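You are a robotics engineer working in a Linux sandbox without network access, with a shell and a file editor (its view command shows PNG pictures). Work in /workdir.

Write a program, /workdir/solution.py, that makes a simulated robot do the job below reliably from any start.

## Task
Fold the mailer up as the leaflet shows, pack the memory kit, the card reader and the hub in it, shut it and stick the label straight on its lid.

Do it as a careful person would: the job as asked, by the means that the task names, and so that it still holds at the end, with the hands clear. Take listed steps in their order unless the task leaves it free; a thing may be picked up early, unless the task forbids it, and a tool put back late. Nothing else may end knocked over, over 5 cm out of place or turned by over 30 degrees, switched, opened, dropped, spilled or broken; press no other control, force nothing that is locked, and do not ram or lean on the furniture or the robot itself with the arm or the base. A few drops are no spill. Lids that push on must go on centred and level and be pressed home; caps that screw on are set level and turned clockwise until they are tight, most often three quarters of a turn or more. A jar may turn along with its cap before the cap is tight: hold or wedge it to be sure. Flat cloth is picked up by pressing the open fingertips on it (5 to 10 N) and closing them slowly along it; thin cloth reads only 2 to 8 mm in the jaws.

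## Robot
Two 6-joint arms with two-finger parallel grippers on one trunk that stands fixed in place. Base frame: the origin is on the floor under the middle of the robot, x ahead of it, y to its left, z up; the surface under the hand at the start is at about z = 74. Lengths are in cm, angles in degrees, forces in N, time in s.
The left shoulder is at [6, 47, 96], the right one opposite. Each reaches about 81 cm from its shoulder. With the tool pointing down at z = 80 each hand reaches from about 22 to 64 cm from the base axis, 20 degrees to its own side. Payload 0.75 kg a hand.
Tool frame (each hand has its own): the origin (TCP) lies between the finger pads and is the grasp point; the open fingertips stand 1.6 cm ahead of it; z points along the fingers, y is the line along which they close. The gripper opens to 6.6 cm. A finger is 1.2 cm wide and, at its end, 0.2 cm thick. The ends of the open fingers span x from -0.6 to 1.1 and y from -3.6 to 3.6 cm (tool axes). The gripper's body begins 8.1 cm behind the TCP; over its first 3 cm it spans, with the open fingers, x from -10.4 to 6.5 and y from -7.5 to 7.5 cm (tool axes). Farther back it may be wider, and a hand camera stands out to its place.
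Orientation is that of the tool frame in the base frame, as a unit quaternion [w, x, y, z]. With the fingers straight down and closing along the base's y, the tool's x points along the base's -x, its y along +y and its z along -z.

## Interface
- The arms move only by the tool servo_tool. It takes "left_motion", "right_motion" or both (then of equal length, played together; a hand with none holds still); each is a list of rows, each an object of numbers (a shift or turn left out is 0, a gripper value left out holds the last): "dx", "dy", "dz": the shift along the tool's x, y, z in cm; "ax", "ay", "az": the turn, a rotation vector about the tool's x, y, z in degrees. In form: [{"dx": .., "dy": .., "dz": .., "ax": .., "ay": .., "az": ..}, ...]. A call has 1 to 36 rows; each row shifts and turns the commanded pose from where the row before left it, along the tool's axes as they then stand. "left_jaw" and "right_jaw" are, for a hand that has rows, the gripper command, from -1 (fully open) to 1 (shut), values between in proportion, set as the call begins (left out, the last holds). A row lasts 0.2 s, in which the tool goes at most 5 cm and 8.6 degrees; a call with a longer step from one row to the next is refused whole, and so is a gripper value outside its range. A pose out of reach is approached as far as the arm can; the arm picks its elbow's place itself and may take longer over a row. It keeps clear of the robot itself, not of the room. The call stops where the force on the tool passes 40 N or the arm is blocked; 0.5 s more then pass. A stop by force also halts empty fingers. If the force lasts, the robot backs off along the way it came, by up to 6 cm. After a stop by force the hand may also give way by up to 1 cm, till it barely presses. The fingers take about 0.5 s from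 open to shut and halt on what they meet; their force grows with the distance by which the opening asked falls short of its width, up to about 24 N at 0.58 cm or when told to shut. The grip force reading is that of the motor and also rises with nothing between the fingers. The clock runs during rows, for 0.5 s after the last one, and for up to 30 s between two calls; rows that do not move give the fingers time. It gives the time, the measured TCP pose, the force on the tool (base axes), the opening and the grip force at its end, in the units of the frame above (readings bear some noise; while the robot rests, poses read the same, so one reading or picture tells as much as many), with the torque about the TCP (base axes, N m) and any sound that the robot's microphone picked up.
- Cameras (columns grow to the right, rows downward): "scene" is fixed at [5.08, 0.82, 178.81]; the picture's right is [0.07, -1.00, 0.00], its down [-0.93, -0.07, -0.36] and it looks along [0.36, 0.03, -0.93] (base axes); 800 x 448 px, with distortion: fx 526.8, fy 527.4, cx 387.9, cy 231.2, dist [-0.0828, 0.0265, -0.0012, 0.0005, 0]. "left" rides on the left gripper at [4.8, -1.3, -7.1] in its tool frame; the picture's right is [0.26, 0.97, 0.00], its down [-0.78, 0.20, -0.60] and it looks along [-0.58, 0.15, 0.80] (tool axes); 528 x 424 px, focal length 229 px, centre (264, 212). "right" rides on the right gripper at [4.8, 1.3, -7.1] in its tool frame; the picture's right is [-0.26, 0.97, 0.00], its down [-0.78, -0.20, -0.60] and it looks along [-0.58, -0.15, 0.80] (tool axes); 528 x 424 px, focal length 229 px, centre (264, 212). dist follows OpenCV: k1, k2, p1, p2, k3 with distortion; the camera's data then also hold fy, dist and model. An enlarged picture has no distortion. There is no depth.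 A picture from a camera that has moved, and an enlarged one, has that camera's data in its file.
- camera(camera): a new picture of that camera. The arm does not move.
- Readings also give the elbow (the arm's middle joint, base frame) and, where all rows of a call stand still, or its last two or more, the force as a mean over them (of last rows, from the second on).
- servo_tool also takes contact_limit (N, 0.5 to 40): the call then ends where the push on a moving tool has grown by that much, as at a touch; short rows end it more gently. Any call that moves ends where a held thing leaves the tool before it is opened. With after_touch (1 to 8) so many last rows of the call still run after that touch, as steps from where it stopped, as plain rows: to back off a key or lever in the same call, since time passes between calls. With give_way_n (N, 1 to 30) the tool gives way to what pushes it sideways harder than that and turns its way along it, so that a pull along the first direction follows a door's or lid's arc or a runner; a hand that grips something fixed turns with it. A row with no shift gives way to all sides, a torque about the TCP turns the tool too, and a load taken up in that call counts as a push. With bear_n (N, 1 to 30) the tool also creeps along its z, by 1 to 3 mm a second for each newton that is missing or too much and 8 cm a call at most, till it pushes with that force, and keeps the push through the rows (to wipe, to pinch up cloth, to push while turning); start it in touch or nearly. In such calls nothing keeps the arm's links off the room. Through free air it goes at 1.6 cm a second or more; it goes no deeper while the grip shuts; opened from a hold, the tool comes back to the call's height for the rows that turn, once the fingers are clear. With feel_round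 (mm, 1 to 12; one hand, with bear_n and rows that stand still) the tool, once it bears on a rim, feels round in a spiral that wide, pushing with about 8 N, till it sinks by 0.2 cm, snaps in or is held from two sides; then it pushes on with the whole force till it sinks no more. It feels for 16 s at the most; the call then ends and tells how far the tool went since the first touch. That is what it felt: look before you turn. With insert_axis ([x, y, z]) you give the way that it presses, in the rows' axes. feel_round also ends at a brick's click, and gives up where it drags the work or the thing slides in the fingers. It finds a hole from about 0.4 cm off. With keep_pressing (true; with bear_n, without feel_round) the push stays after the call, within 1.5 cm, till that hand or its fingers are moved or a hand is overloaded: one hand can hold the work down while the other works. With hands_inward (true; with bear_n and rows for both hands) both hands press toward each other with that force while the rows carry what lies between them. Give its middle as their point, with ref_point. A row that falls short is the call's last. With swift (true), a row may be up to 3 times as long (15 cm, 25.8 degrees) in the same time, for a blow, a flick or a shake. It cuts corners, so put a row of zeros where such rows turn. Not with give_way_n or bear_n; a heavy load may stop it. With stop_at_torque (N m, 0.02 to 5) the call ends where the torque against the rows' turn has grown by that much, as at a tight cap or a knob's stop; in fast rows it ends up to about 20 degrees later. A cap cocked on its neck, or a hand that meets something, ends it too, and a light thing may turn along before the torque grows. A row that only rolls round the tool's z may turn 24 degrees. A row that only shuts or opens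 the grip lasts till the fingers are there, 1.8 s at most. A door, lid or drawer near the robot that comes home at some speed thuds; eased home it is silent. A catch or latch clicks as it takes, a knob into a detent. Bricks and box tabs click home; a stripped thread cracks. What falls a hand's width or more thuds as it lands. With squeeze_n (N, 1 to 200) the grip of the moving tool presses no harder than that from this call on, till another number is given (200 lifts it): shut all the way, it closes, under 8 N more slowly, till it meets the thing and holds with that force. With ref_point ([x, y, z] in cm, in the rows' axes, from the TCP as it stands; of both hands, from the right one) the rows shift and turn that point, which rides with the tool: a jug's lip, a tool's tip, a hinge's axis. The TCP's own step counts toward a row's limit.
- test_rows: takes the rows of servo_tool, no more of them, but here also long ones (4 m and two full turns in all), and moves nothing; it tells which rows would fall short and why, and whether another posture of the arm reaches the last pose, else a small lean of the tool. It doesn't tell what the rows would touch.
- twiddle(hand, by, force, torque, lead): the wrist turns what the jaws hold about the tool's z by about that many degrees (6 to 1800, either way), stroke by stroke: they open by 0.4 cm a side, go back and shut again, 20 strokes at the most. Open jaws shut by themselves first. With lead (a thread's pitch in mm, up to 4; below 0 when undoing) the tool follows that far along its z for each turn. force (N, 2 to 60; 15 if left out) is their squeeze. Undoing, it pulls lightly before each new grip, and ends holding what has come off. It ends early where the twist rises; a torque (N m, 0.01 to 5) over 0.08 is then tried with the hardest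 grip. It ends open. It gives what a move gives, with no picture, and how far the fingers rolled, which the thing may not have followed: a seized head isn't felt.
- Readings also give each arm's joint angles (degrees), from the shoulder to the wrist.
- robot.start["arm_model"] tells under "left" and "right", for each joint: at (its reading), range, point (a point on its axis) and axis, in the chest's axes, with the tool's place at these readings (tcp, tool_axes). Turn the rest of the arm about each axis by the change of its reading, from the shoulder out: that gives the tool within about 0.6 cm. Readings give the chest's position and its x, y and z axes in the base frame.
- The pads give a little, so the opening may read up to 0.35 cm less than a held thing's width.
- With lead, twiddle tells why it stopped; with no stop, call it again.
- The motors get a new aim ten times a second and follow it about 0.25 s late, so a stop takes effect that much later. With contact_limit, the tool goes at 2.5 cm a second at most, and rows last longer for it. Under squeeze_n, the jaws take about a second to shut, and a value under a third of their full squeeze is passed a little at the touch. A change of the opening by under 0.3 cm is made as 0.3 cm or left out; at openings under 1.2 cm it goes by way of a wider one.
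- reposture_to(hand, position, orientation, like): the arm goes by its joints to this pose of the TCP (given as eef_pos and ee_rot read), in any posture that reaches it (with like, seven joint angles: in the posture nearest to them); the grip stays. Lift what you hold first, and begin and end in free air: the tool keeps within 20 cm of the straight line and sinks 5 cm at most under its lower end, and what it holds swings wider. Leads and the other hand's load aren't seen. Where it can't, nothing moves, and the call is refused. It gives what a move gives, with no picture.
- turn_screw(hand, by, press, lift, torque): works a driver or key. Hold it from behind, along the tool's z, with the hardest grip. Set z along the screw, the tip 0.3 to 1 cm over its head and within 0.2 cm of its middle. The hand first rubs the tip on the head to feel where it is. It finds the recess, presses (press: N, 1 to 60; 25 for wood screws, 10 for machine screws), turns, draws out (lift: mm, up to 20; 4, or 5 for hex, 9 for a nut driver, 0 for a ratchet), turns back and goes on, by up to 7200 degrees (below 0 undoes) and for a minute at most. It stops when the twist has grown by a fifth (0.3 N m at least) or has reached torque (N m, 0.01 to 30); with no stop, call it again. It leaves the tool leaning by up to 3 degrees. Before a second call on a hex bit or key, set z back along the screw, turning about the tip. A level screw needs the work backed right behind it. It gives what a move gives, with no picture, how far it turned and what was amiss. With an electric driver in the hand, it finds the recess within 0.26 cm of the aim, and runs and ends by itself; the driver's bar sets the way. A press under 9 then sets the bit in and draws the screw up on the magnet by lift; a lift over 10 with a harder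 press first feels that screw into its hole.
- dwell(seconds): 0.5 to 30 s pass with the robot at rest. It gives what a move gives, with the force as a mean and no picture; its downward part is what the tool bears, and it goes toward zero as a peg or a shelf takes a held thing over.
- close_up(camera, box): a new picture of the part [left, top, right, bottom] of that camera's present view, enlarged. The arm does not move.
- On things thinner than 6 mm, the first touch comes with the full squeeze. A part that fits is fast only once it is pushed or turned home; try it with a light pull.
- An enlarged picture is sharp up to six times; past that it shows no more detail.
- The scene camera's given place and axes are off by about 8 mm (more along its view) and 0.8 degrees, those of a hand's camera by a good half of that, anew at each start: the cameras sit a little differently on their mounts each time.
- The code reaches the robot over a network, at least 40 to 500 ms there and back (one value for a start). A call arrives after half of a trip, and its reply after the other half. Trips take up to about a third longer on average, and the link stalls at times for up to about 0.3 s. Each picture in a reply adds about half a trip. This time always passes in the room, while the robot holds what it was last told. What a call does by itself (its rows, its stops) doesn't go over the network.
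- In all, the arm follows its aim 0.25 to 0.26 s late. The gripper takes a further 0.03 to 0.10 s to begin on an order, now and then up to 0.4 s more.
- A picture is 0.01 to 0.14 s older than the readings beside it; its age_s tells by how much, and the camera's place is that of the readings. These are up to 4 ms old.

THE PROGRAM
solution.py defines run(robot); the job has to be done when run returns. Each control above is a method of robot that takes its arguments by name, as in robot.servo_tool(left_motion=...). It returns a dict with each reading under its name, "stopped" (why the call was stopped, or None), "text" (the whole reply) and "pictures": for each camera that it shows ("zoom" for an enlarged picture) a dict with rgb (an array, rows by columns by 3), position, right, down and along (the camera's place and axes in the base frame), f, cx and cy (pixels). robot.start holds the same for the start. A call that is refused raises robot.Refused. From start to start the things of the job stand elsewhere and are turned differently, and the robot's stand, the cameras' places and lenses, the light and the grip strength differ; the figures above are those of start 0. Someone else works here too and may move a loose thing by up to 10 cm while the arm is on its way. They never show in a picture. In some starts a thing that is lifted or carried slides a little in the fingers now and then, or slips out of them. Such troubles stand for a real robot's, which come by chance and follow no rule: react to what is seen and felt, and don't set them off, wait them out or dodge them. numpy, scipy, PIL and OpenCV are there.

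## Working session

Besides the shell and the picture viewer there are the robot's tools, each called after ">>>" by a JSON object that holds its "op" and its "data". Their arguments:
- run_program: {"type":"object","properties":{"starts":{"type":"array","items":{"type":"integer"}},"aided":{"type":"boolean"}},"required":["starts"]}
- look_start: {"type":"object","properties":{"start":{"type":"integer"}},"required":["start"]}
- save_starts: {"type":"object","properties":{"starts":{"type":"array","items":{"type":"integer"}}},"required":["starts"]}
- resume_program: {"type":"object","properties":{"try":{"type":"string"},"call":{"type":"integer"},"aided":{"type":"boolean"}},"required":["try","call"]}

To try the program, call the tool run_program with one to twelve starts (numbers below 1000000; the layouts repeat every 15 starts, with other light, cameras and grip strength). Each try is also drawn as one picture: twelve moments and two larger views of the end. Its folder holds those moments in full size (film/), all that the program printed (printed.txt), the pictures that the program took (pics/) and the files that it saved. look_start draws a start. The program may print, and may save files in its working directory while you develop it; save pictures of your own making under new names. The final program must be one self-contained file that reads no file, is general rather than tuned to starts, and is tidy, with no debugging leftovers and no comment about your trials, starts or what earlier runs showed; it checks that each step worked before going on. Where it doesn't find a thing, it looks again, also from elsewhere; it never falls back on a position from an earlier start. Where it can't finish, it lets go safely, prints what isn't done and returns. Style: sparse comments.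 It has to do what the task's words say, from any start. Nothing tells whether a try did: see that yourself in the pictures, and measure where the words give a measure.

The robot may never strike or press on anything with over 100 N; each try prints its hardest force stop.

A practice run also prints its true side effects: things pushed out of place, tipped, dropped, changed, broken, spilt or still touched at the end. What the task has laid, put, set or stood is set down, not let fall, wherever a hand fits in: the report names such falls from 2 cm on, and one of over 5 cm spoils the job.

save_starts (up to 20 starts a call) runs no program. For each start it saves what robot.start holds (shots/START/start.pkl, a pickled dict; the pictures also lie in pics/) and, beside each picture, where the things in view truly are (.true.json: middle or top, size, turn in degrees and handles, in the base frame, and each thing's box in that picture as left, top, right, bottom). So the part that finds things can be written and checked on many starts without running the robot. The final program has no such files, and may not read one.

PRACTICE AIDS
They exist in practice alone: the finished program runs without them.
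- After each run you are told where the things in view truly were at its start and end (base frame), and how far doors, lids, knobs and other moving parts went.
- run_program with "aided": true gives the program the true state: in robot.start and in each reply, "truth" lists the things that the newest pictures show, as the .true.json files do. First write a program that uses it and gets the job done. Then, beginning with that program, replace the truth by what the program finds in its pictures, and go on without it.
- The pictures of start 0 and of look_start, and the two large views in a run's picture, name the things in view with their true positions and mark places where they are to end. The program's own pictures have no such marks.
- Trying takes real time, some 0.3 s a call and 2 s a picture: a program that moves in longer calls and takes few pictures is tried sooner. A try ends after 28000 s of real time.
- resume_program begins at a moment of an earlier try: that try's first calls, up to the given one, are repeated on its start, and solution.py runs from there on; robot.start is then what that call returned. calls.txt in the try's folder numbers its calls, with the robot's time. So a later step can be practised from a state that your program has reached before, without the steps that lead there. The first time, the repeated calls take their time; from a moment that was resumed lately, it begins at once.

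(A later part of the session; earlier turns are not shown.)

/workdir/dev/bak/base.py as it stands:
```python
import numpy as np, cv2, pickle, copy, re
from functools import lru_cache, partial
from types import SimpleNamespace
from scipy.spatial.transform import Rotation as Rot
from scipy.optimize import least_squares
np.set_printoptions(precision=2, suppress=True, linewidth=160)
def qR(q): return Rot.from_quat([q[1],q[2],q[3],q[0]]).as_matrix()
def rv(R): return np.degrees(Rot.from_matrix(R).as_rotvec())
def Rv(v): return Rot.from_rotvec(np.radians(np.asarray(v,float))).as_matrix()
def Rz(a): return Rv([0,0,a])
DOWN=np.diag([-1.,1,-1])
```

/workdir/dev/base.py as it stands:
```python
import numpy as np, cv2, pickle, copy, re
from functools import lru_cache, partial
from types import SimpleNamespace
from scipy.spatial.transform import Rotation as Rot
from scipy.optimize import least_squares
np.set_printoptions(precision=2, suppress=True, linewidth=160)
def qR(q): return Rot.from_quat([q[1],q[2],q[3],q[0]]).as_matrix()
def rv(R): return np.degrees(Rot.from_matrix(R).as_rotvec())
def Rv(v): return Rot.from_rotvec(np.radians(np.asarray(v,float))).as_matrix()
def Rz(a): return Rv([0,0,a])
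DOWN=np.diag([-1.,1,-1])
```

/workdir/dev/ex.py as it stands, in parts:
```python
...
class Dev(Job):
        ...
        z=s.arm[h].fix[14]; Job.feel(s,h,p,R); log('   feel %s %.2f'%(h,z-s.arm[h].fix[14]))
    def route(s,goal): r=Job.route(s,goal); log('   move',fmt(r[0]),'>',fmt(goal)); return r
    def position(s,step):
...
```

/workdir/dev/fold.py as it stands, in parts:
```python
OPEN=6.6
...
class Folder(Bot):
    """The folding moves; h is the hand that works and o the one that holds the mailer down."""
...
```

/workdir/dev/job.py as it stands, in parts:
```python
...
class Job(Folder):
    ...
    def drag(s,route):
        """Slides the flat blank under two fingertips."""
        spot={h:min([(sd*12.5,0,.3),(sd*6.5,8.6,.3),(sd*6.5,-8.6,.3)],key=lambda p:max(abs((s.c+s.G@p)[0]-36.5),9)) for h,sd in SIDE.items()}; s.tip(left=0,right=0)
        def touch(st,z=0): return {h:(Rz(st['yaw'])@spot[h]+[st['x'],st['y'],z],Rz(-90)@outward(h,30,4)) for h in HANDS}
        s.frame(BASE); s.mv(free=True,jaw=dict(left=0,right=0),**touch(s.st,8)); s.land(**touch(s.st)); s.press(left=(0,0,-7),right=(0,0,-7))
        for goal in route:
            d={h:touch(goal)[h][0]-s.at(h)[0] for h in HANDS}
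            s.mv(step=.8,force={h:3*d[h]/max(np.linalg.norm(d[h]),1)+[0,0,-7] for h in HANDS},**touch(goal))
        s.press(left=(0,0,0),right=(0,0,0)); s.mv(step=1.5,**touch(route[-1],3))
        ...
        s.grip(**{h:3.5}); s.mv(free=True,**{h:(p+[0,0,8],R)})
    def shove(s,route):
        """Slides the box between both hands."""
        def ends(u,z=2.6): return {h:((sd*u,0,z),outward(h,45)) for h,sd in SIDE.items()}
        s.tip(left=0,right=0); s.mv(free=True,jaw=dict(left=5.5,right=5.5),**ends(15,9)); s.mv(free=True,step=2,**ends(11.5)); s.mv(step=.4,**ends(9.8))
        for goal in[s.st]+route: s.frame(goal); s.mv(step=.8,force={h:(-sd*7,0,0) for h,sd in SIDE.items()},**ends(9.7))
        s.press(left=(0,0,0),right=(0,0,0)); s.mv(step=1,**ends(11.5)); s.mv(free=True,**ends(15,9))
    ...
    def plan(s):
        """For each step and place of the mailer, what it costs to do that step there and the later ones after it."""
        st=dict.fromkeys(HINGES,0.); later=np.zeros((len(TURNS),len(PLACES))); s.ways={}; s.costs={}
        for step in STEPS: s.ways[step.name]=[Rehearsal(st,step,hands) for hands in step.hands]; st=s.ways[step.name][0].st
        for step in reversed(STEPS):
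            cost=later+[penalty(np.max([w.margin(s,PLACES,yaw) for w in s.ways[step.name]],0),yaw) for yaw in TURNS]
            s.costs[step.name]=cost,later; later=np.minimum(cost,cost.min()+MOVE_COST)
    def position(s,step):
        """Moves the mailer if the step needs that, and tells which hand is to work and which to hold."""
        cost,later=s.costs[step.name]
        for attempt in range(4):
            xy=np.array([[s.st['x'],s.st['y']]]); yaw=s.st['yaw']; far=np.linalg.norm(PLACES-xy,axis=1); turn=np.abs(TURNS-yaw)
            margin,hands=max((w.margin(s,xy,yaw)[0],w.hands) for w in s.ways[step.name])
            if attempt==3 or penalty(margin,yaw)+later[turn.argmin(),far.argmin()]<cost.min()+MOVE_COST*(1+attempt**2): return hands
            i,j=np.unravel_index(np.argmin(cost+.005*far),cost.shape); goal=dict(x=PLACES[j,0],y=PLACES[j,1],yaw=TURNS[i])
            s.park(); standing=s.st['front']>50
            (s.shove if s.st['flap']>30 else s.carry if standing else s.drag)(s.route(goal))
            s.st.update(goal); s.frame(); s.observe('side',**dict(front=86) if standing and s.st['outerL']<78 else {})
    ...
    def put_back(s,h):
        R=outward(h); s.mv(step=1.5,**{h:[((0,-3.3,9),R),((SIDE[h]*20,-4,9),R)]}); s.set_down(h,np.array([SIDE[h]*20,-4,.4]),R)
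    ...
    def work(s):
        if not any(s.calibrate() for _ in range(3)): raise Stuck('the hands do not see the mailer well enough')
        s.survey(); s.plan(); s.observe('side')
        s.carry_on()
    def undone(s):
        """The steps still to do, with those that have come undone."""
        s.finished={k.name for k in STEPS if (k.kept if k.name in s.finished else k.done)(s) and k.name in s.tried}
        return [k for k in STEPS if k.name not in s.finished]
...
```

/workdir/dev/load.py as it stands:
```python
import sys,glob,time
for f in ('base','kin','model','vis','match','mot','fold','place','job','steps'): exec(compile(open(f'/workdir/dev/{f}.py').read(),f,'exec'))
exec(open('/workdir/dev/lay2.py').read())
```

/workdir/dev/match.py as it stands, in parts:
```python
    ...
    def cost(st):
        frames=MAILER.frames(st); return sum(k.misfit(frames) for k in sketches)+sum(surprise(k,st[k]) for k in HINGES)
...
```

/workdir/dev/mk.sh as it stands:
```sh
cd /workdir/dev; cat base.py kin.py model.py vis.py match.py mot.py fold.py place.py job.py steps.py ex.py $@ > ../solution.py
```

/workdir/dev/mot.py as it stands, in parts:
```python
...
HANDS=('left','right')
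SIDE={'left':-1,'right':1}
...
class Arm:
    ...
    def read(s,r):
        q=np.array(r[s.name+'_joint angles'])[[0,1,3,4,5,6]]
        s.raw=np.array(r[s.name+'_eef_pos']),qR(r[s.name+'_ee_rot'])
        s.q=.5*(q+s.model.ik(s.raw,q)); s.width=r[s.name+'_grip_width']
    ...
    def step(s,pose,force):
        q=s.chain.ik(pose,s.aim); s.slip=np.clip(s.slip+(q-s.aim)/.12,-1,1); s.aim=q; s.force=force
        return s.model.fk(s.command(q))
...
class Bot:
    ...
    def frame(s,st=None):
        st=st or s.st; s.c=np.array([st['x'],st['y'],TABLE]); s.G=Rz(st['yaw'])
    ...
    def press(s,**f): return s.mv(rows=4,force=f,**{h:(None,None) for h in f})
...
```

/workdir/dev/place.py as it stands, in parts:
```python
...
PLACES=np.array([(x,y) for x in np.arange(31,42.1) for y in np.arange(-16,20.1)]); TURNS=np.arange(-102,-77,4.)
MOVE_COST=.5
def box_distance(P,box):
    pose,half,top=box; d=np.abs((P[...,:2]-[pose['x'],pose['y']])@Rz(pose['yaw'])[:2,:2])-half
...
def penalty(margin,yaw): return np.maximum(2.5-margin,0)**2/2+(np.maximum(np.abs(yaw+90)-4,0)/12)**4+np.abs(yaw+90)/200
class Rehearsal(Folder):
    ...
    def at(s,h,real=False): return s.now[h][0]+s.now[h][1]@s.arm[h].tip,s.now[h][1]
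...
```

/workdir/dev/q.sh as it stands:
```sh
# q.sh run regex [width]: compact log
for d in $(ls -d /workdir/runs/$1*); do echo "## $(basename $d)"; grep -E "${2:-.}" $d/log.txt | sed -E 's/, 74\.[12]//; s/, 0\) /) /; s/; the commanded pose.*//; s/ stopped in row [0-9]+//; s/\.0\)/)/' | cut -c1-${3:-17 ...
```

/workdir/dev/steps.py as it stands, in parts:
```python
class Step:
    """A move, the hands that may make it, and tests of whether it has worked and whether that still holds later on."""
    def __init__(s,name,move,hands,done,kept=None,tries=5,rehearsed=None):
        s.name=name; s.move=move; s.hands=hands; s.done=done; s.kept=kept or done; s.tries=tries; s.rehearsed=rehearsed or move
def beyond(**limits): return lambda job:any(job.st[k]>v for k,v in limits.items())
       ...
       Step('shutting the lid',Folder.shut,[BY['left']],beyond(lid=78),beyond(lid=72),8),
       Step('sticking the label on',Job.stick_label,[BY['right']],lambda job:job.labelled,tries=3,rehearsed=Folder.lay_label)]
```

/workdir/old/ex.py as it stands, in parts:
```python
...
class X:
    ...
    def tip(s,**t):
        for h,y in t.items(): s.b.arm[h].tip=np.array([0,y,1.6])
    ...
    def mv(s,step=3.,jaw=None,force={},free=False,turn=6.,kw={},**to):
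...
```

```bash
cd /workdir/dev; python - <<'E'
import re
j=open('job.py').read()
a=j.index("    def shove(s,route):"); b=j.index("    def route(s,goal):")
j=j[:a]+j[b:]
j=j.replace('''        """Slides the flat blank under two fingertips."""
        spot={h:min([(sd*12.5,0,.3),(sd*6.5,8.6,.3),(sd*6.5,-8.6,.3)],key=lambda p:max(abs((s.c+s.G@p)[0]-36.5),9)) for h,sd in SIDE.items()}; s.tip(left=0,right=0)
''','''        """Slides the flat blank, or the shut box, under two fingertips."""
        spots=np.array([(6.8,0,6.65)] if s.st['lid']>70 else [(12.5,0,.3),(6.5,8.6,.3),(6.5,-8.6,.3)]); s.tip(left=0,right=0)
        spot={h:min(spots*[sd,1,1],key=lambda p:max(abs((s.c+s.G@p)[0]-36.5),9)) for h,sd in SIDE.items()}
''')
j=j.replace("later=np.minimum(cost,cost.min()+MOVE_COST)","later=np.minimum(cost,cost.min()+step.move_cost)")
j=j.replace('''            if attempt==3 or penalty(margin,yaw)+later[turn.argmin(),far.argmin()]<cost.min()+MOVE_COST*(1+attempt**2): return hands
''','''            if attempt==3 or ajar or penalty(margin,yaw)+later[turn.argmin(),far.argmin()]<cost.min()+step.move_cost*(1+attempt**2): return hands
''')
j=j.replace("cost,later=s.costs[step.name]\n","cost,later=s.costs[step.name]; ajar=s.st['back']>60 and 5<s.st['lid']<=70\n")
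j=j.replace("(s.shove if s.st['flap']>30 else s.carry if standing else s.drag)(s.route(goal))","(s.carry if standing and s.st['lid']<=70 else s.drag)(s.route(goal))")
j+='''    def let_go(s):
        """Sets down what a hand still holds and takes both hands away."""
        s.frame()
        if s.carrying=='item': s.put_back('left')
        s.carrying=False; s.held.clear(); s.press(left=(0,0,0),right=(0,0,0))
        s.mv(rows=4,jaw={h:min(a.width+2,OPEN) for h,a in s.arm.items()},kw=dict(squeeze_n=200),**{h:s.at(h,True) for h in HANDS})
        s.mv(free=True,step=1.5,**{h:((*s.at(h)[0][:2],20),None) for h in HANDS})
'''
open('job.py','w').write(j)
p=open('place.py').read().replace("MOVE_COST=.5\n","")
open('place.py','w').write(p)
s=open('steps.py').read()
s=s.replace("tries=5,rehearsed=None):","tries=5,rehearsed=None,move_cost=.5):").replace("s.rehearsed=rehearsed or move","s.rehearsed=rehearsed or move; s.move_cost=move_cost")
s=s.replace("tries=3,rehearsed=Folder.lay_label)","tries=3,rehearsed=Folder.lay_label,move_cost=3)")
open('steps.py','w').write(s)
E
grep -n "carrying" *.py | grep -v "_0[0-9][0-9]" | cut -c1-150; grep -n MOVE_COST dry.py ex.py; cat dry.py
```

```text
e22.py:3:    p,R=s.take_label(dict(x=32.9,y=-32.3,yaw=-95)); s.carrying=True
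e23.py:8:    s.carrying=False; s.mv(rows=5,jaw={h:1-1.3/3.3},right=(p+[0,0,1.1],R)); see('open'); s.hand_view(h)
fold.py:254:        s.carrying=False; p=p+[0,0,1.1]; s.mv(rows=5,jaw={h:1.3},**{h:(p,R)}); s.mv(step=.4,**{h:(p-R[:,2]*6,R)})
job.py:142:        s.carrying=-.7<s.arm[h].width-width<.3
job.py:143:        if not s.carrying: s.grip(**{h:OPEN})
job.py:146:        s.carrying=s.carrying and s.arm[h].width>2*ITEMS[name].half[1]-1; return s.carrying
job.py:158:        p=s.at(h,True)[0]; s.mv(force={h:(0,0,0)},**{h:(p,R)}); s.carrying=False
job.py:177:        s.carrying=False; s.frame(); p=s.at(h)[0]
job.py:190:        s.mv(step=.5,**{h:(p,R)}); s.grip(**{h:1.3}); s.grip(**{h:0}); s.carrying=True
job.py:220:        if s.carrying=='item': s.put_back('left')
job.py:221:        s.carrying=False; s.held.clear(); s.press(left=(0,0,0),right=(0,0,0))
mot.py:39:    clicks=0; carrying=False; scene_sd=.8,.8
mot.py:59:            if s.carrying or 'left the tool' not in s.r['text'] or tries>3:
# dry run of the whole job: perfect tracking through the real IK; reports reach and clearances
exec(open('/workdir/dev/load.py').read())
from scipy.spatial import cKDTree
ST=pickle.load(open('/workdir/shots/3/start.pkl','rb'))
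pose=lambda t:dict(x=t['centre'][0],y=t['centre'][1],z=t['centre'][2]-t.get('size',[0,0,0])[2]/2,yaw=t['yaw'])
GRID={n:[(u,v) for u in np.arange(-23,23,.7) for v in np.arange(-12,29,.7) if cv2.pointPolygonTest(np.float32(PANELS[n][3]),(u,v),False)>=0] for n in PANELS}
class Dry(Job):
    clicks=property(lambda s:2,lambda s,n:None)
    def play(s,paths,forces,jaw=None,free=False,**kw):
        f=sys._getframe()
        while f.f_code.co_filename=='mot' or f.f_code.co_name in('play','feel'): f=f.f_back
        o=s.out.setdefault('%s:%d'%(f.f_code.co_name,f.f_lineno),{}); s.rows+=len(next(iter(paths.values())))+3.5
        def note(k,v): o[k]=min(o.get(k,99),v)
        for h,w in (jaw or {}).items(): s.arm[h].width=w
        for i in range(len(next(iter(paths.values())))):
            for h,v in paths.items():
                a=s.arm[h]; p,R=v[i]; q0=a.aim; t=(s.c+s.G@(p-R@a.tip),s.G@R); a.step(t,forces[h][i]); a.q=a.aim.copy()
                e=np.linalg.norm(a.pose()[0]-t[0])
                if e>.1: note('short'+h[0],-e)
                m=np.minimum(a.aim-a.chain.range[:,0],a.chain.range[:,1]-a.aim); note(f'lim{h[0]}{m.argmin()}',m.min()-3)
                if np.abs(a.aim-q0).max()>25: note('jump'+h[0],-np.abs(a.aim-q0).max())
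            if i%2: continue
            W={}
            for h,a in s.arm.items():
                p,R=a.pose(); W[h]=hand_parts(h,a.width)[::2]@R.T+p-[0,0,TABLE]
                if h in paths:
                    note('plat'+h[0],box_distance(W[h],PLATFORM))
                    if s.tray and 'label' not in f.f_code.co_name: note('feed'+h[0],box_distance(W[h],s.obstacles()[1])+.5)
            T=panel_frames(s.st); C=np.vstack([np.array([(u,v,.15) for u,v in GRID[n]])@T[n][0].T+T[n][1] for n in GRID])@Rz(s.st['yaw']).T+[s.st['x'],s.st['y'],0]
            for h in paths:
                p,R=s.arm[h].pose(); Q=hand_parts(h,s.arm[h].width); note('card'+h[0],cKDTree(C).query(Q[Q[:,2]<-5]@R.T+p-[0,0,TABLE])[0].min())
            note('hands',cKDTree(W['left']).query(W['right'])[0].min())
    def hand_view(s,*a,**k): return SimpleNamespace(fill=lambda *a:0,hidden=0,sd=0)
    scene_view=hand_view
    def feel(s,h,p,R): s.land(**{h:(np.r_[p[:2],0],R)})
    def pinch(s,h): s.grip(**{h:0}); return True
    def bear_down(s,h,arc,angle,goal): s.path([goal],**{h:arc}); return goal
    def estimate(s,views,expected): return {**s.st,**expected}
    def locate(s,slab,*a): return pose(s.L['label']) if slab is LABEL else pose(s.L[[n for n in ITEMS if ITEMS[n] is slab][0]])
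    def holds(s,name,h): return True
    def calibrate(s): s.frame(dict(x=36,y=4,yaw=-90)); s.look_round([(16,0,25,5,0,0)]); s.frame(dict(x=35,y=s.st['y']*.6,yaw=-90)); s.look_round(ROUND); s.frame(); return True
    def look_in_box(s,name,h,z): Job.look_in_box(s,name,h,z); return dict(s.st)
    def route(s,goal): s.moves+=' (%d,%d,%d)'%tuple(goal.values()); return super().route(goal)
Slab.fit=lambda s,views,st,*a:(pose(j.L['order tray']) if s is TRAY else st,dict(hits=99,share=1))
for k in map(int,sys.argv[1:]):
    j=Dry(SimpleNamespace(start=ST)); j.L=LAY[k]; j.out={}; j.rows=0; j.moves=''; m=pose(LAY[k]['mailer']); m.pop('z'); j.st.update(m); j.work()
    print(k,'%ds'%(j.rows*.2),j.moves,'\n   ','; '.join(k+' '+' '.join('%s %.1f'%(n,v) for n,v in o.items() if v<1.2) for k,o in j.out.items() if min(o.values())<1.2))
```

```bash
cd /workdir/dev; sed -i "s/if s.carrying=='item': s.put_back('left')/if s.carrying and len(s.packed)<len(ITEMS): s.put_back('left')/" job.py
cat > main.py <<'E'
def run(robot):
    job=Job(robot)
    try: job.work()
    except Exception as trouble:
        print(f'Stopped: {trouble}.'); print('Not done:',', '.join(step.name for step in job.undone()))
        try: job.let_go()
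        except robot.Refused as refusal: print(f'The hands could not be taken away: {refusal}')
E
cat > cfg.py <<'E'
ORACLE=False; RESUME=['081_start47','081_start48','081_start52']
E
sh mk.sh cfg.py; python dry.py 0 3 7 2>&1 | cut -c1-600
```

```text
0 1060s  (40,5,-90) (33,-11,-86) (37,-1,-90) (37,11,-90) 
    hold:28 cardl 0.5; hold:29 cardl 0.4; prise_lid:73 cardl 0.4; prise_lid:74 cardl 0.4; raise_lid:83 cardl 0.4; haul_back:95 cardl 0.4; fold_ear:108 cardl 0.6; fold_ear:109 cardl 0.9; tuck_ears:123 cardr 1.1; fold_wing:202 hands 0.7; fold_wing:203 hands 1.0; set_down:156 cardl 0.8; set_down:158 cardl 0.8; set_down:159 cardl 0.8; bring_lid:225 cardl 1.1; bring_lid:226 cardl 0.2; tuck_lid:243 cardl 0.2; tuck_lid:245 cardl 0.3
3 1073s  (40,6,-90) (33,10,-94) (37,2,-90) (37,10,-90) (35,7,-90) 
    hold:28 cardr 0.4; hold:29 cardr 0.5; prise_lid:73 cardr 0.5; prise_lid:74 cardr 0.5; raise_lid:83 cardr 0.5; haul_back:95 cardr 0.5; fold_ear:108 cardl 0.6; fold_ear:109 cardl 0.9; tuck_ears:123 cardr 1.1; seat:193 jumpr -25.7; fold_wing:202 hands 0.7; fold_wing:203 hands 1.0; set_down:156 cardl 0.8; set_down:158 cardl 0.8; set_down:159 cardl 0.8; bring_lid:225 cardl 1.1; bring_lid:226 cardl 0.2; tuck_lid:243 cardl 0.2; tuck_lid:245 cardl 0.3
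7 1102s  (39,7,-94) (33,11,-94) (34,4,-98) (35,11,-86) (31,11,-94) (35,7,-90) 
    hold:28 cardr 0.4; hold:29 cardr 0.5; prise_lid:73 cardr 0.5; prise_lid:74 cardr 0.5; raise_lid:83 cardr 0.5; haul_back:95 cardr 0.5; fold_ear:108 cardl 0.6; fold_ear:109 cardl 0.9; tuck_ears:123 cardr 1.1; seat:193 jumpr -25.7; fold_wing:202 hands 0.7; fold_wing:203 hands 1.0; set_down:156 cardl 0.8; set_down:158 cardl 0.8; set_down:159 cardl 0.8; bring_lid:225 cardl 1.1; bring_lid:226 cardl 0.2; tuck_lid:243 cardl 0.2; tuck_lid:245 cardl 0.3
```

>>> {"op": "resume_program", "data": {"try": "runs/081_start48", "call": 686, "aided": true}}

```text
start 48: the program ran to its end; ended at 1309 s after 121 calls; force stops 0; side effects: none; picture: runs/092_start48/film.png
truly, at the start (base frame, cm): mailer middle [35.4, 11.3, 74.1], turned -87.0 degrees; memory kit middle [45.4, 42.0, 75.2], turned 82.0 degrees; mailer inside top [35.8, 11.3, 74.3], turned -87.0 degrees; card reader middle [52.9, 40.9, 75.2], turned 82.0 degrees; hub middle [60.5, 39.9, 75.2], turned 82.0 degrees; label middle [32.9, -32.3, 81.5], turned -95.0 degrees; mailer right front ear middle [27.4, -0.4, 74.1], turned to -0.0 degrees (shut 90.0, open 0.0); mailer right outer wall middle [35.9, -1.3, 74.1], turned to -0.0 degrees (shut 90.0, open 0.0); mailer right wall top middle [36.1, -4.8, 74.1], turned to 0.0 degrees (shut 90.0, open 0.0); mailer front wall middle [26.7, 10.9, 74.1], turned to 0.0 degrees (shut 90.0, open 0.0); mailer right inner wall middle [36.2, -8.4, 74.1], turned to 0.0 degrees (shut 90.0, open 0.0); mailer right back ear middle [44.4, 0.3, 74.1], turned to 0.0 degrees (shut 90.0, open 0.0); mailer back wall middle [44.0, 11.7, 74.1], turned to -0.0 degrees (shut 90.0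, open 0.0); mailer left inner wall middle [34.5, 31.0, 74.1], turned to 0.0 degrees (shut 90.0, open 0.0); mailer left wall top middle [34.6, 27.5, 74.1], turned to 0.0 degrees (shut 90.0, open 0.0); mailer left front ear middle [26.3, 22.3, 74.1], turned to -0.0 degrees (shut 90.0, open 0.0)
truly, at the end (base frame, cm): mailer middle [35.0, 10.1, 74.1], turned -86.0 degrees; label middle [35.4, 9.5, 80.6], turned -86.0 degrees; mailer left wall top middle [34.3, 19.1, 80.7], turned to 82.0 degrees (shut 90.0, open 0.0); mailer right wall top middle [35.6, 1.1, 80.6], turned to 94.2 degrees (shut 90.0, open 0.0); mailer right outer wall middle [35.6, 0.8, 77.4], turned to 89.6 degrees (shut 90.0, open 0.0); mailer left outer wall middle [34.3, 19.4, 77.4], turned to 89.6 degrees (shut 90.0, open 0.0); mailer left lid wing middle [34.5, 18.3, 78.0], turned to 89.1 degrees (shut 90.0, open 0.0); mailer right lid wing middle [35.7, 1.9, 78.0], turned to 88.8 degrees (shut 90.0, open 0.0); mailer left inner wall middle [34.3, 18.7, 77.5], turned to 97.3 degrees (shut 90.0, open 0.0); mailer right inner wall middle [35.6, 1.5, 77.4], turned to 85.4 degrees (shut 90.0, open 0.0); mailer lid middle [35.0, 10.1, 80.4], turned to 91.5 degrees (shut 90.0, open 0.0); mailer front wall middle [29.6, 9.7, 77.4], turned to 89.4 degrees (shut 90.0, open 0.0); mailer tuck flap middle [29.9, 9.7, 77.3], turned to 88.1 degrees (shut 90.0, open 0.0); mailer back wall middle [40.3, 10.5, 77.4], turned to 91.0 degrees (shut 90.0, open 0.0); label feeder middle [37.1, -32.7, 77.7], turned -95.0 degrees; order tray middle [52.9, 40.9, 74.4], turned 82.0 degrees
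truly, parts that move: mailer right front ear turns from 90 (shut) to 0 (open) degrees: -0 at the start, -0 to 90.1 on the way, 89.5 at the end; mailer right outer wall turns from 90 (shut) to 0 (open) degrees: -0 at the start, -0 to 90.4 on the way, 89.6 at the end; mailer right wall top turns from 90 (shut) to 0 (open) degrees: 0 at the start, 0 to 95 on the way, 94.2 at the end; mailer front wall turns from 90 (shut) to 0 (open) degrees: 0 at the start, 0 to 90.2 on the way, 89.4 at the end; mailer right inner wall turns from 90 (shut) to 0 (open) degrees: 0 at the start, 0 to 85.4 on the way, 85.4 at the end; mailer right back ear turns from 90 (shut) to 0 (open) degrees: 0 at the start, 0 to 90.1 on the way, 89.5 at the end; mailer back wall turns from 90 (shut) to 0 (open) degrees: -0 at the start, -0 to 91.2 on the way, 91 at the end; mailer left inner wall turns from 90 (shut) to 0 (open) degrees: 0 at the start, 0 to 97.3 on the way, 97.3 at the end
```

```bash
cd /workdir/dev; sh q.sh 092 '.' 200; echo "ORACLE=False" > cfg.py; sh mk.sh cfg.py
```

```text
## 092_start48
resume 081_start48 23 0.6
== 23 [15] shutting the lid call 686 t1095
   move x=34.7 y=9.6 yaw=-90.7 > x=37.0 y=11.0 yaw=-90.0
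   grip carry 0.23 [-0.2  0.1 -0.2]
  position t1121 (36.4, 10.4, -90) d(0.1 0.3 -0.0) topR=95(72) innerR=85(98) topL=82(90) innerL=97(86)
   seat right other width 6.60 lag [ 0.34 -0.03 -0.26]
  bring_lid t1159 (36.1, 10.4, -89) d(0.1 0.2 0.1) lid=33 topR=94(83) innerR=85(105) topL=82(90)
== 24 [15] shutting the lid call 722 t1159
   seat right other width 6.58 lag [-0.1   0.04 -0.07]
  tuck_lid t1210 (34.4, 10.8, -86) d(0.2 0.2 0.7) lid=91(86) flap=88 topR=95(83) innerR=85(104)
== 25 [16] sticking the label on call 749 t1210
   fit locate label x=33.0 y=-32.1 yaw=-95.0 z=81.5 112 0.93 true (32.9, -32.3, 81.5, -95.0, 0)
   grip pick_label 0.00 [-0.2  0.1  0.2]
   fit sight_label label x=34.3 y=9.3 z=85.0 yaw=-85.1 pitch=-26 roll=-6 54 0.90 true (34.1, 9.1, 84.8, -84.0, 27)
  stick_label t1296 (35.0, 10.1, -86) d(0.0 0.2 0.4) topR=94(83) innerR=85(106)
   fit sight_label label x=35.5 y=9.7 z=80.8 yaw=-85.8 pitch=-0 roll=3 181 0.75 true (35.4, 9.5, 80.6, -86.0, 3)
DONE t1308
```

>>> {"op": "run_program", "data": {"starts": [120,121,122,123,124,125,126,127,128,129,132,134], "aided": true}}

```text
start 120: the program ran to its end; ended at 1503 s after 751 calls; force stops 0; side effects: none; picture: runs/093_start120/film.png
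truly, at the start (base frame, cm): mailer middle [33.1, 8.8, 74.1], turned -71.0 degrees; memory kit middle [41.6, 40.1, 75.2], turned 67.0 degrees; mailer inside top [33.4, 8.9, 74.3], turned -71.0 degrees; card reader middle [48.6, 37.1, 75.2], turned 67.0 degrees; hub middle [55.6, 34.1, 75.2], turned 67.0 degrees; label middle [46.3, -39.5, 81.5], turned -59.0 degrees; mailer right front ear middle [28.6, -4.7, 74.1], turned to -0.0 degrees (shut 90.0, open 0.0); mailer front wall middle [24.9, 6.1, 74.1], turned to 0.0 degrees (shut 90.0, open 0.0); mailer right outer wall middle [37.1, -3.1, 74.1], turned to -0.0 degrees (shut 90.0, open 0.0); mailer right wall top middle [38.2, -6.5, 74.1], turned to 0.0 degrees (shut 90.0, open 0.0); mailer right inner wall middle [39.3, -9.9, 74.1], turned to 0.0 degrees (shut 90.0, open 0.0); mailer right back ear middle [44.8, 0.7, 74.1], turned to 0.0 degrees (shut 90.0, open 0.0); mailer back wall middle [41.3, 11.6, 74.1], turned to -0.0 degrees (shut 90.0, open 0.0); mailer left inner wall middle [26.8, 27.5, 74.1], turned to 0.0 degrees (shut 90.0, open 0.0); mailer left wall top middle [27.9, 24.1, 74.1], turned to 0.0 degrees (shut 90.0, open 0.0); mailer left back ear middle [37.5, 22.3, 74.1], turned to 0.0 degrees (shut 90.0, open 0.0)
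truly, at the end (base frame, cm): mailer middle [36.1, 11.3, 74.1], turned -86.0 degrees; label middle [36.2, 10.5, 80.6], turned -85.0 degrees; mailer right wall top middle [36.7, 2.3, 80.6], turned to 93.2 degrees (shut 90.0, open 0.0); mailer left wall top middle [35.4, 20.3, 80.6], turned to 93.8 degrees (shut 90.0, open 0.0); mailer right outer wall middle [36.8, 2.0, 77.4], turned to 89.6 degrees (shut 90.0, open 0.0); mailer right lid wing middle [36.8, 3.1, 78.0], turned to 89.9 degrees (shut 90.0, open 0.0); mailer left outer wall middle [35.4, 20.6, 77.4], turned to 89.6 degrees (shut 90.0, open 0.0); mailer right inner wall middle [36.7, 2.7, 77.4], turned to 86.1 degrees (shut 90.0, open 0.0); mailer left lid wing middle [35.6, 19.4, 78.0], turned to 91.3 degrees (shut 90.0, open 0.0); mailer left inner wall middle [35.4, 19.9, 77.4], turned to 85.5 degrees (shut 90.0, open 0.0); mailer lid middle [36.1, 11.3, 80.4], turned to 91.5 degrees (shut 90.0, open 0.0); mailer front wall middle [30.7, 10.9, 77.4], turned to 89.4 degrees (shut 90.0, open 0.0); mailer tuck flap middle [31.0, 10.9, 77.3], turned to 88.1 degrees (shut 90.0, open 0.0); mailer back wall middle [41.4, 11.7, 77.4], turned to 91.0 degrees (shut 90.0, open 0.0); order tray middle [48.6, 37.1, 74.4], turned 67.0 degrees; label feeder middle [50.0, -37.3, 77.7], turned -59.0 degrees
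truly, parts that move: mailer right front ear turns from 90 (shut) to 0 (open) degrees: -0 at the start, -14.5 to 172 on the way, 89.5 at the end; mailer front wall turns from 90 (shut) to 0 (open) degrees: 0 at the start, 0 to 142 on the way, 89.4 at the end; mailer right outer wall turns from 90 (shut) to 0 (open) degrees: -0 at the start, -0 to 90.4 on the way, 89.6 at the end; mailer right wall top turns from 90 (shut) to 0 (open) degrees: 0 at the start, -0.1 to 98.3 on the way, 93.2 at the end; mailer right inner wall turns from 90 (shut) to 0 (open) degrees: 0 at the start, -0.2 to 105.1 on the way, 86.1 at the end; mailer right back ear turns from 90 (shut) to 0 (open) degrees: 0 at the start, -78.8 to 163.2 on the way, 89.9 at the end; mailer back wall turns from 90 (shut) to 0 (open) degrees: -0 at the start, -0 to 108.7 on the way, 91 at the end; mailer left inner wall turns from 90 (shut) to 0 (open) degrees: 0 at the start, 0 to 109.4 on the way, 85.5 at the end

start 121: the program ran to its end; ended at 1288 s after 800 calls; force stops 0; side effects: none; picture: runs/093_start121/film.png
truly, at the start (base frame, cm): mailer middle [36.8, 7.6, 74.1], turned -113.0 degrees; memory kit middle [42.1, 39.2, 75.2], turned 92.0 degrees; mailer inside top [37.2, 7.4, 74.3], turned -113.0 degrees; card reader middle [49.7, 39.4, 75.2], turned 92.0 degrees; hub middle [57.3, 39.6, 75.2], turned 92.0 degrees; label middle [43.1, -29.7, 81.5], turned -119.0 degrees; mailer left front ear middle [33.4, 21.4, 74.1], turned to -0.0 degrees (shut 90.0, open 0.0); mailer left inner wall middle [44.5, 25.7, 74.1], turned to 0.0 degrees (shut 90.0, open 0.0); mailer left wall top middle [43.1, 22.5, 74.1], turned to 0.0 degrees (shut 90.0, open 0.0); order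 tray middle [49.7, 39.4, 74.4], turned 92.0 degrees; mailer right outer wall middle [31.9, -4.0, 74.1], turned to -0.0 degrees (shut 90.0, open 0.0); mailer right wall top middle [30.5, -7.3, 74.1], turned to 0.0 degrees (shut 90.0, open 0.0); mailer right front ear middle [24.5, 0.4, 74.1], turned to -0.0 degrees (shut 90.0, open 0.0); mailer left outer wall middle [41.7, 19.2, 74.1], turned to -0.0 degrees (shut 90.0, open 0.0); mailer right inner wall middle [29.1, -10.6, 74.1], turned to 0.0 degrees (shut 90.0, open 0.0); mailer right back ear middle [40.2, -6.2, 74.1], turned to 0.0 degrees (shut 90.0, open 0.0)
truly, at the end (base frame, cm): mailer middle [35.4, 10.2, 74.1], turned -88.0 degrees; label middle [36.0, 9.3, 80.6], turned -88.0 degrees; mailer right wall top middle [35.7, 1.2, 80.6], turned to 94.3 degrees (shut 90.0, open 0.0); mailer left wall top middle [35.1, 19.2, 80.6], turned to 93.8 degrees (shut 90.0, open 0.0); mailer right outer wall middle [35.7, 0.9, 77.4], turned to 89.6 degrees (shut 90.0, open 0.0); mailer right lid wing middle [35.8, 2.0, 78.0], turned to 89.0 degrees (shut 90.0, open 0.0); mailer left outer wall middle [35.1, 19.6, 77.4], turned to 89.6 degrees (shut 90.0, open 0.0); mailer left lid wing middle [35.3, 18.4, 78.0], turned to 90.1 degrees (shut 90.0, open 0.0); mailer right inner wall middle [35.7, 1.6, 77.4], turned to 85.2 degrees (shut 90.0, open 0.0); mailer left inner wall middle [35.1, 18.9, 77.4], turned to 85.5 degrees (shut 90.0, open 0.0); mailer lid middle [35.4, 10.2, 80.4], turned to 91.5 degrees (shut 90.0, open 0.0); mailer front wall middle [30.0, 10.1, 77.4], turned to 89.4 degrees (shut 90.0, open 0.0); mailer tuck flap middle [30.3, 10.1, 77.3], turned to 88.1 degrees (shut 90.0, open 0.0); mailer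 back wall middle [40.7, 10.4, 77.4], turned to 91.0 degrees (shut 90.0, open 0.0); order tray middle [49.7, 39.4, 74.4], turned 92.0 degrees; label feeder middle [46.8, -31.8, 77.7], turned -119.0 degrees
truly, parts that move: mailer left front ear turns from 90 (shut) to 0 (open) degrees: -0 at the start, -37.4 to 168.8 on the way, 89.5 at the end; mailer left inner wall turns from 90 (shut) to 0 (open) degrees: 0 at the start, -0.1 to 97.6 on the way, 85.5 at the end; mailer left wall top turns from 90 (shut) to 0 (open) degrees: 0 at the start, -0.5 to 98 on the way, 93.8 at the end; mailer right outer wall turns from 90 (shut) to 0 (open) degrees: -0 at the start, -0 to 90.3 on the way, 89.6 at the end; mailer right wall top turns from 90 (shut) to 0 (open) degrees: 0 at the start, 0 to 98.3 on the way, 94.3 at the end; mailer right front ear turns from 90 (shut) to 0 (open) degrees: -0 at the start, -37.4 to 170.3 on the way, 89.5 at the end; mailer left outer wall turns from 90 (shut) to 0 (open) degrees: -0 at the start, -1.1 to 90.4 on the way, 89.6 at the end; mailer right inner wall turns from 90 (shut) to 0 (open) degrees: 0 at the start, 0 to 109.2 on the way, 85.2 at the end

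start 122: the program ran to its end; ended at 1358 s after 742 calls; force stops 1, the hardest at 40 N; side effects: post mailer is still touched; picture: runs/093_start122/film.png
truly, at the start (base frame, cm): mailer middle [32.4, 0.1, 74.1], turned -95.0 degrees; memory kit middle [29.2, 39.7, 75.2], turned 102.0 degrees; mailer inside top [32.8, 0.1, 74.3], turned -95.0 degrees; card reader middle [36.6, 41.2, 75.2], turned 102.0 degrees; hub middle [44.1, 42.7, 75.2], turned 102.0 degrees; label middle [35.8, -39.3, 81.5], turned -52.0 degrees; mailer back wall middle [41.1, -0.6, 74.1], turned to -0.0 degrees (shut 90.0, open 0.0); mailer right outer wall middle [31.4, -12.4, 74.1], turned to -0.0 degrees (shut 90.0, open 0.0); mailer right back ear middle [40.0, -11.9, 74.1], turned to 0.0 degrees (shut 90.0, open 0.0); mailer front wall middle [23.8, 0.8, 74.1], turned to 0.0 degrees (shut 90.0, open 0.0); mailer right wall top middle [31.1, -16.0, 74.1], turned to 0.0 degrees (shut 90.0, open 0.0); mailer right front ear middle [23.0, -10.5, 74.1], turned to -0.0 degrees (shut 90.0, open 0.0); order tray middle [36.6, 41.2, 74.4], turned 102.0 degrees; mailer lid middle [49.5, -1.2, 74.1], turned to -0.0 degrees (shut 90.0, open 0.0); mailer right inner wall middle [30.9, -19.5, 74.1], turned to 0.0 degrees (shut 90.0, open 0.0); mailer right lid wing middle [48.7, -11.8, 74.1], turned to 0.0 degrees (shut 90.0, open 0.0)
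truly, at the end (base frame, cm): mailer middle [37.4, -5.0, 74.1], turned -91.0 degrees; memory kit middle [29.2, 39.7, 75.2], turned 102.0 degrees; mailer inside top [37.8, -5.0, 74.3], turned -91.0 degrees; card reader middle [36.6, 41.2, 75.2], turned 102.0 degrees; hub middle [44.1, 42.7, 75.2], turned 102.0 degrees; label middle [35.8, -39.3, 81.5], turned -52.0 degrees; mailer front wall middle [31.7, -4.9, 77.4], turned to 84.7 degrees (shut 90.0, open 0.0); mailer right front ear middle [33.9, -14.0, 77.5], turned to 88.0 degrees (shut 90.0, open 0.0); mailer right back ear middle [40.6, -14.1, 77.5], turned to 88.7 degrees (shut 90.0, open 0.0); mailer back wall middle [43.2, -5.1, 77.4], turned to 83.5 degrees (shut 90.0, open 0.0); mailer right outer wall middle [37.1, -17.6, 74.2], turned to 0.0 degrees (shut 90.0, open 0.0); mailer left inner wall middle [37.7, 11.4, 79.3], turned to 15.0 degrees (shut 90.0, open 0.0); mailer left front ear middle [34.3, 4.0, 77.5], turned to 92.2 degrees (shut 90.0, open 0.0); mailer left back ear middle [41.0, 3.9, 77.5], turned to 90.3 degrees (shut 90.0, open 0.0); mailer lid middle [47.1, -5.2, 84.5], turned to -36.3 degrees (shut 90.0, open 0.0); mailer left wall top middle [37.7, 10.8, 75.8], turned to 54.8 degrees (shut 90.0, open 0.0)
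truly, parts that move: mailer back wall turns from 90 (shut) to 0 (open) degrees: -0 at the start, -0 to 114.3 on the way, 83.5 at the end; mailer right outer wall turns from 90 (shut) to 0 (open) degrees: -0 at the start, -1.2 to 0.5 on the way, 0 at the end; mailer right back ear turns from 90 (shut) to 0 (open) degrees: 0 at the start, -45.8 to 162.6 on the way, 88.7 at the end; mailer front wall turns from 90 (shut) to 0 (open) degrees: 0 at the start, 0 to 142.5 on the way, 84.7 at the end; mailer right wall top turns from 90 (shut) to 0 (open) degrees: 0 at the start, 0 to 0.3 on the way, 0.2 at the end; mailer right front ear turns from 90 (shut) to 0 (open) degrees: -0 at the start, -16.8 to 172 on the way, 88 at the end; mailer lid turns from 90 (shut) to 0 (open) degrees: -0 at the start, -84.7 to 88.2 on the way, -36.3 at the end; mailer right inner wall turns from 90 (shut) to 0 (open) degrees: 0 at the start, 0 to 0.1 on the way, 0 at the end

start 123: the program ran to its end; ended at 1333 s after 795 calls; force stops 0; side effects: none; picture: runs/093_start123/film.png
truly, at the start (base frame, cm): mailer middle [35.4, 11.3, 74.1], turned -87.0 degrees; memory kit middle [45.4, 42.0, 75.2], turned 82.0 degrees; mailer inside top [35.8, 11.3, 74.3], turned -87.0 degrees; card reader middle [52.9, 40.9, 75.2], turned 82.0 degrees; hub middle [60.5, 39.9, 75.2], turned 82.0 degrees; label middle [32.9, -32.3, 81.5], turned -95.0 degrees; mailer right outer wall middle [35.9, -1.3, 74.1], turned to -0.0 degrees (shut 90.0, open 0.0); mailer right wall top middle [36.1, -4.8, 74.1], turned to 0.0 degrees (shut 90.0, open 0.0); mailer right inner wall middle [36.2, -8.4, 74.1], turned to 0.0 degrees (shut 90.0, open 0.0); mailer right front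 ear middle [27.4, -0.4, 74.1], turned to -0.0 degrees (shut 90.0, open 0.0); mailer right back ear middle [44.4, 0.3, 74.1], turned to 0.0 degrees (shut 90.0, open 0.0); mailer front wall middle [26.7, 10.9, 74.1], turned to 0.0 degrees (shut 90.0, open 0.0); mailer back wall middle [44.0, 11.7, 74.1], turned to -0.0 degrees (shut 90.0, open 0.0); mailer right lid wing middle [53.0, 1.5, 74.1], turned to 0.0 degrees (shut 90.0, open 0.0); mailer left inner wall middle [34.5, 31.0, 74.1], turned to 0.0 degrees (shut 90.0, open 0.0); mailer lid middle [52.5, 12.1, 74.1], turned to -0.0 degrees (shut 90.0, open 0.0)
truly, at the end (base frame, cm): mailer middle [35.5, 9.5, 74.1], turned -86.0 degrees; label middle [35.9, 8.9, 80.6], turned -87.0 degrees; mailer right wall top middle [36.1, 0.5, 80.6], turned to 93.8 degrees (shut 90.0, open 0.0); mailer left wall top middle [35.0, 18.5, 80.6], turned to 93.7 degrees (shut 90.0, open 0.0); mailer right outer wall middle [36.1, 0.2, 77.4], turned to 89.6 degrees (shut 90.0, open 0.0); mailer left outer wall middle [34.9, 18.8, 77.4], turned to 89.6 degrees (shut 90.0, open 0.0); mailer right lid wing middle [36.2, 1.3, 78.0], turned to 89.1 degrees (shut 90.0, open 0.0); mailer left lid wing middle [35.2, 17.7, 78.0], turned to 89.8 degrees (shut 90.0, open 0.0); mailer right inner wall middle [36.1, 0.9, 77.4], turned to 85.5 degrees (shut 90.0, open 0.0); mailer left inner wall middle [35.0, 18.1, 77.4], turned to 85.7 degrees (shut 90.0, open 0.0); mailer lid middle [35.6, 9.5, 80.4], turned to 91.5 degrees (shut 90.0, open 0.0); mailer front wall middle [30.1, 9.1, 77.4], turned to 89.4 degrees (shut 90.0, open 0.0); mailer tuck flap middle [30.4, 9.2, 77.3], turned to 88.1 degrees (shut 90.0, open 0.0); mailer back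 wall middle [40.9, 9.8, 77.4], turned to 91.0 degrees (shut 90.0, open 0.0); label feeder middle [37.1, -32.7, 77.7], turned -95.0 degrees; order tray middle [52.9, 40.9, 74.4], turned 82.0 degrees
truly, parts that move: mailer right outer wall turns from 90 (shut) to 0 (open) degrees: -0 at the start, -0 to 90.4 on the way, 89.6 at the end; mailer right wall top turns from 90 (shut) to 0 (open) degrees: 0 at the start, 0 to 98.4 on the way, 93.8 at the end; mailer right inner wall turns from 90 (shut) to 0 (open) degrees: 0 at the start, -0.1 to 103.2 on the way, 85.5 at the end; mailer right front ear turns from 90 (shut) to 0 (open) degrees: -0 at the start, -19.5 to 172 on the way, 89.5 at the end; mailer right back ear turns from 90 (shut) to 0 (open) degrees: 0 at the start, -42.5 to 159.3 on the way, 89.5 at the end; mailer front wall turns from 90 (shut) to 0 (open) degrees: 0 at the start, 0 to 143.5 on the way, 89.4 at the end; mailer back wall turns from 90 (shut) to 0 (open) degrees: -0 at the start, -0 to 114.3 on the way, 91 at the end; mailer right lid wing turns from 90 (shut) to 0 (open) degrees: 0 at the start, 0 to 172 on the way, 89.1 at the end

start 124: the program ran to its end; ended at 1348 s after 808 calls; force stops 1, the hardest at 42 N; side effects: none; picture: runs/093_start124/film.png
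truly, at the start (base frame, cm): mailer middle [37.6, 14.1, 74.1], turned -63.0 degrees; memory kit middle [42.9, 51.1, 75.2], turned -125.0 degrees; mailer inside top [38.0, 14.3, 74.3], turned -63.0 degrees; card reader middle [36.7, 55.5, 75.2], turned -125.0 degrees; hub middle [30.5, 59.9, 75.2], turned -125.0 degrees; label middle [43.3, -23.1, 81.5], turned -122.0 degrees; mailer right front ear middle [35.3, 0.1, 74.1], turned to -0.0 degrees (shut 90.0, open 0.0); mailer front wall middle [30.0, 10.1, 74.1], turned to 0.0 degrees (shut 90.0, open 0.0); mailer right outer wall middle [43.4, 2.9, 74.1], turned to -0.0 degrees (shut 90.0, open 0.0); mailer right wall top middle [45.1, -0.3, 74.1], turned to 0.0 degrees (shut 90.0, open 0.0); mailer right inner wall middle [46.7, -3.4, 74.1], turned to 0.0 degrees (shut 90.0, open 0.0); mailer left front ear middle [24.8, 20.3, 74.1], turned to -0.0 degrees (shut 90.0, open 0.0); mailer right back ear middle [50.4, 7.9, 74.1], turned to 0.0 degrees (shut 90.0, open 0.0); mailer back wall middle [45.3, 18.1, 74.1], turned to -0.0 degrees (shut 90.0, open 0.0); mailer left outer wall middle [31.8, 25.3, 74.1], turned to -0.0 degrees (shut 90.0, open 0.0); order tray middle [36.7, 55.5, 74.4], turned -125.0 degrees
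truly, at the end (base frame, cm): mailer middle [30.8, 4.6, 74.1], turned -81.0 degrees; label middle [31.3, 3.9, 80.6], turned -81.0 degrees; mailer right wall top middle [32.3, -4.3, 80.6], turned to 94.1 degrees (shut 90.0, open 0.0); mailer left wall top middle [29.3, 13.5, 80.7], turned to 89.9 degrees (shut 90.0, open 0.0); mailer right outer wall middle [32.3, -4.6, 77.4], turned to 89.6 degrees (shut 90.0, open 0.0); mailer right lid wing middle [32.3, -3.5, 78.0], turned to 89.1 degrees (shut 90.0, open 0.0); mailer left outer wall middle [29.3, 13.9, 77.4], turned to 89.6 degrees (shut 90.0, open 0.0); mailer right inner wall middle [32.2, -3.9, 77.4], turned to 85.2 degrees (shut 90.0, open 0.0); mailer left lid wing middle [29.6, 12.7, 78.0], turned to 91.0 degrees (shut 90.0, open 0.0); mailer left inner wall middle [29.4, 13.2, 77.5], turned to 89.5 degrees (shut 90.0, open 0.0); mailer lid middle [30.8, 4.6, 80.4], turned to 91.5 degrees (shut 90.0, open 0.0); mailer front wall middle [25.4, 3.7, 77.4], turned to 89.4 degrees (shut 90.0, open 0.0); mailer tuck flap middle [25.7, 3.8, 77.3], turned to 88.1 degrees (shut 90.0, open 0.0); mailer back wall middle [36.1, 5.5, 77.4], turned to 91.0 degrees (shut 90.0, open 0.0); label feeder middle [47.0, -25.3, 77.7], turned -122.0 degrees; order tray middle [36.7, 55.5, 74.4], turned -125.0 degrees
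truly, parts that move: mailer right front ear turns from 90 (shut) to 0 (open) degrees: -0 at the start, -43.8 to 167.7 on the way, 89.5 at the end; mailer front wall turns from 90 (shut) to 0 (open) degrees: 0 at the start, 0 to 151.2 on the way, 89.4 at the end; mailer right outer wall turns from 90 (shut) to 0 (open) degrees: -0 at the start, -0 to 90.4 on the way, 89.6 at the end; mailer right wall top turns from 90 (shut) to 0 (open) degrees: 0 at the start, -0.6 to 99.4 on the way, 94.1 at the end; mailer right inner wall turns from 90 (shut) to 0 (open) degrees: 0 at the start, -0.1 to 105.5 on the way, 85.2 at the end; mailer left front ear turns from 90 (shut) to 0 (open) degrees: -0 at the start, -43.8 to 169.9 on the way, 89.5 at the end; mailer right back ear turns from 90 (shut) to 0 (open) degrees: 0 at the start, -39 to 160 on the way, 89.8 at the end; mailer back wall turns from 90 (shut) to 0 (open) degrees: -0 at the start, -0 to 115.2 on the way, 91 at the end

start 125: the program ran to its end; ended at 1406 s after 903 calls; force stops 1, the hardest at 40 N; side effects: none; picture: runs/093_start125/film.png
truly, at the start (base frame, cm): mailer middle [34.3, 8.9, 74.1], turned -129.0 degrees; memory kit middle [45.7, 40.2, 75.2], turned 146.0 degrees; mailer inside top [34.6, 8.6, 74.3], turned -129.0 degrees; card reader middle [50.0, 46.5, 75.2], turned 146.0 degrees; hub middle [54.2, 52.8, 75.2], turned 146.0 degrees; label middle [45.6, -25.8, 81.5], turned -100.0 degrees; mailer right outer wall middle [26.4, -1.0, 74.1], turned to -0.0 degrees (shut 90.0, open 0.0); mailer right wall top middle [24.2, -3.8, 74.1], turned to 0.0 degrees (shut 90.0, open 0.0); mailer right back ear middle [33.8, -5.3, 74.1], turned to 0.0 degrees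 (shut 90.0, open 0.0); mailer right front ear middle [20.5, 5.3, 74.1], turned to -0.0 degrees (shut 90.0, open 0.0); mailer right inner wall middle [22.0, -6.5, 74.1], turned to 0.0 degrees (shut 90.0, open 0.0); mailer back wall middle [41.0, 3.5, 74.1], turned to -0.0 degrees (shut 90.0, open 0.0); mailer front wall middle [27.5, 14.3, 74.1], turned to 0.0 degrees (shut 90.0, open 0.0); mailer right lid wing middle [41.0, -10.1, 74.1], turned to 0.0 degrees (shut 90.0, open 0.0); mailer lid middle [47.7, -1.8, 74.1], turned to -0.0 degrees (shut 90.0, open 0.0); mailer left outer wall middle [42.1, 18.7, 74.1], turned to -0.0 degrees (shut 90.0, open 0.0)
truly, at the end (base frame, cm): mailer middle [35.5, 10.9, 74.1], turned -90.0 degrees; label middle [35.9, 10.2, 80.6], turned -90.0 degrees; mailer left wall top middle [35.6, 19.9, 80.6], turned to 94.6 degrees (shut 90.0, open 0.0); mailer right wall top middle [35.4, 1.8, 80.6], turned to 94.7 degrees (shut 90.0, open 0.0); mailer left outer wall middle [35.6, 20.2, 77.4], turned to 89.6 degrees (shut 90.0, open 0.0); mailer right outer wall middle [35.4, 1.5, 77.4], turned to 89.6 degrees (shut 90.0, open 0.0); mailer left lid wing middle [35.7, 19.1, 78.0], turned to 90.0 degrees (shut 90.0, open 0.0); mailer right lid wing middle [35.6, 2.6, 78.0], turned to 88.2 degrees (shut 90.0, open 0.0); mailer left inner wall middle [35.5, 19.5, 77.4], turned to 84.8 degrees (shut 90.0, open 0.0); mailer right inner wall middle [35.4, 2.2, 77.4], turned to 85.5 degrees (shut 90.0, open 0.0); mailer lid middle [35.5, 10.9, 80.4], turned to 91.5 degrees (shut 90.0, open 0.0); mailer front wall middle [30.1, 10.9, 77.4], turned to 89.4 degrees (shut 90.0, open 0.0); mailer tuck flap middle [30.4, 10.9, 77.3], turned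 to 88.1 degrees (shut 90.0, open 0.0); mailer back wall middle [40.8, 10.8, 77.4], turned to 91.0 degrees (shut 90.0, open 0.0); label feeder middle [49.8, -26.5, 77.7], turned -100.0 degrees; order tray middle [50.0, 46.5, 74.4], turned 146.0 degrees
truly, parts that move: mailer right outer wall turns from 90 (shut) to 0 (open) degrees: -0 at the start, -0.1 to 90.4 on the way, 89.6 at the end; mailer right wall top turns from 90 (shut) to 0 (open) degrees: 0 at the start, 0 to 98.2 on the way, 94.7 at the end; mailer right back ear turns from 90 (shut) to 0 (open) degrees: 0 at the start, -50.7 to 163.6 on the way, 89.5 at the end; mailer right front ear turns from 90 (shut) to 0 (open) degrees: -0 at the start, -47.3 to 172 on the way, 89.5 at the end; mailer right inner wall turns from 90 (shut) to 0 (open) degrees: 0 at the start, -0.1 to 115.6 on the way, 85.5 at the end; mailer back wall turns from 90 (shut) to 0 (open) degrees: -0 at the start, -0 to 112.1 on the way, 91 at the end; mailer front wall turns from 90 (shut) to 0 (open) degrees: 0 at the start, 0 to 152.1 on the way, 89.4 at the end; mailer right lid wing turns from 90 (shut) to 0 (open) degrees: 0 at the start, 0 to 169.6 on the way, 88.2 at the end

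start 126: the program ran to its end; ended at 1355 s after 862 calls; force stops 0; side effects: none; picture: runs/093_start126/film.png
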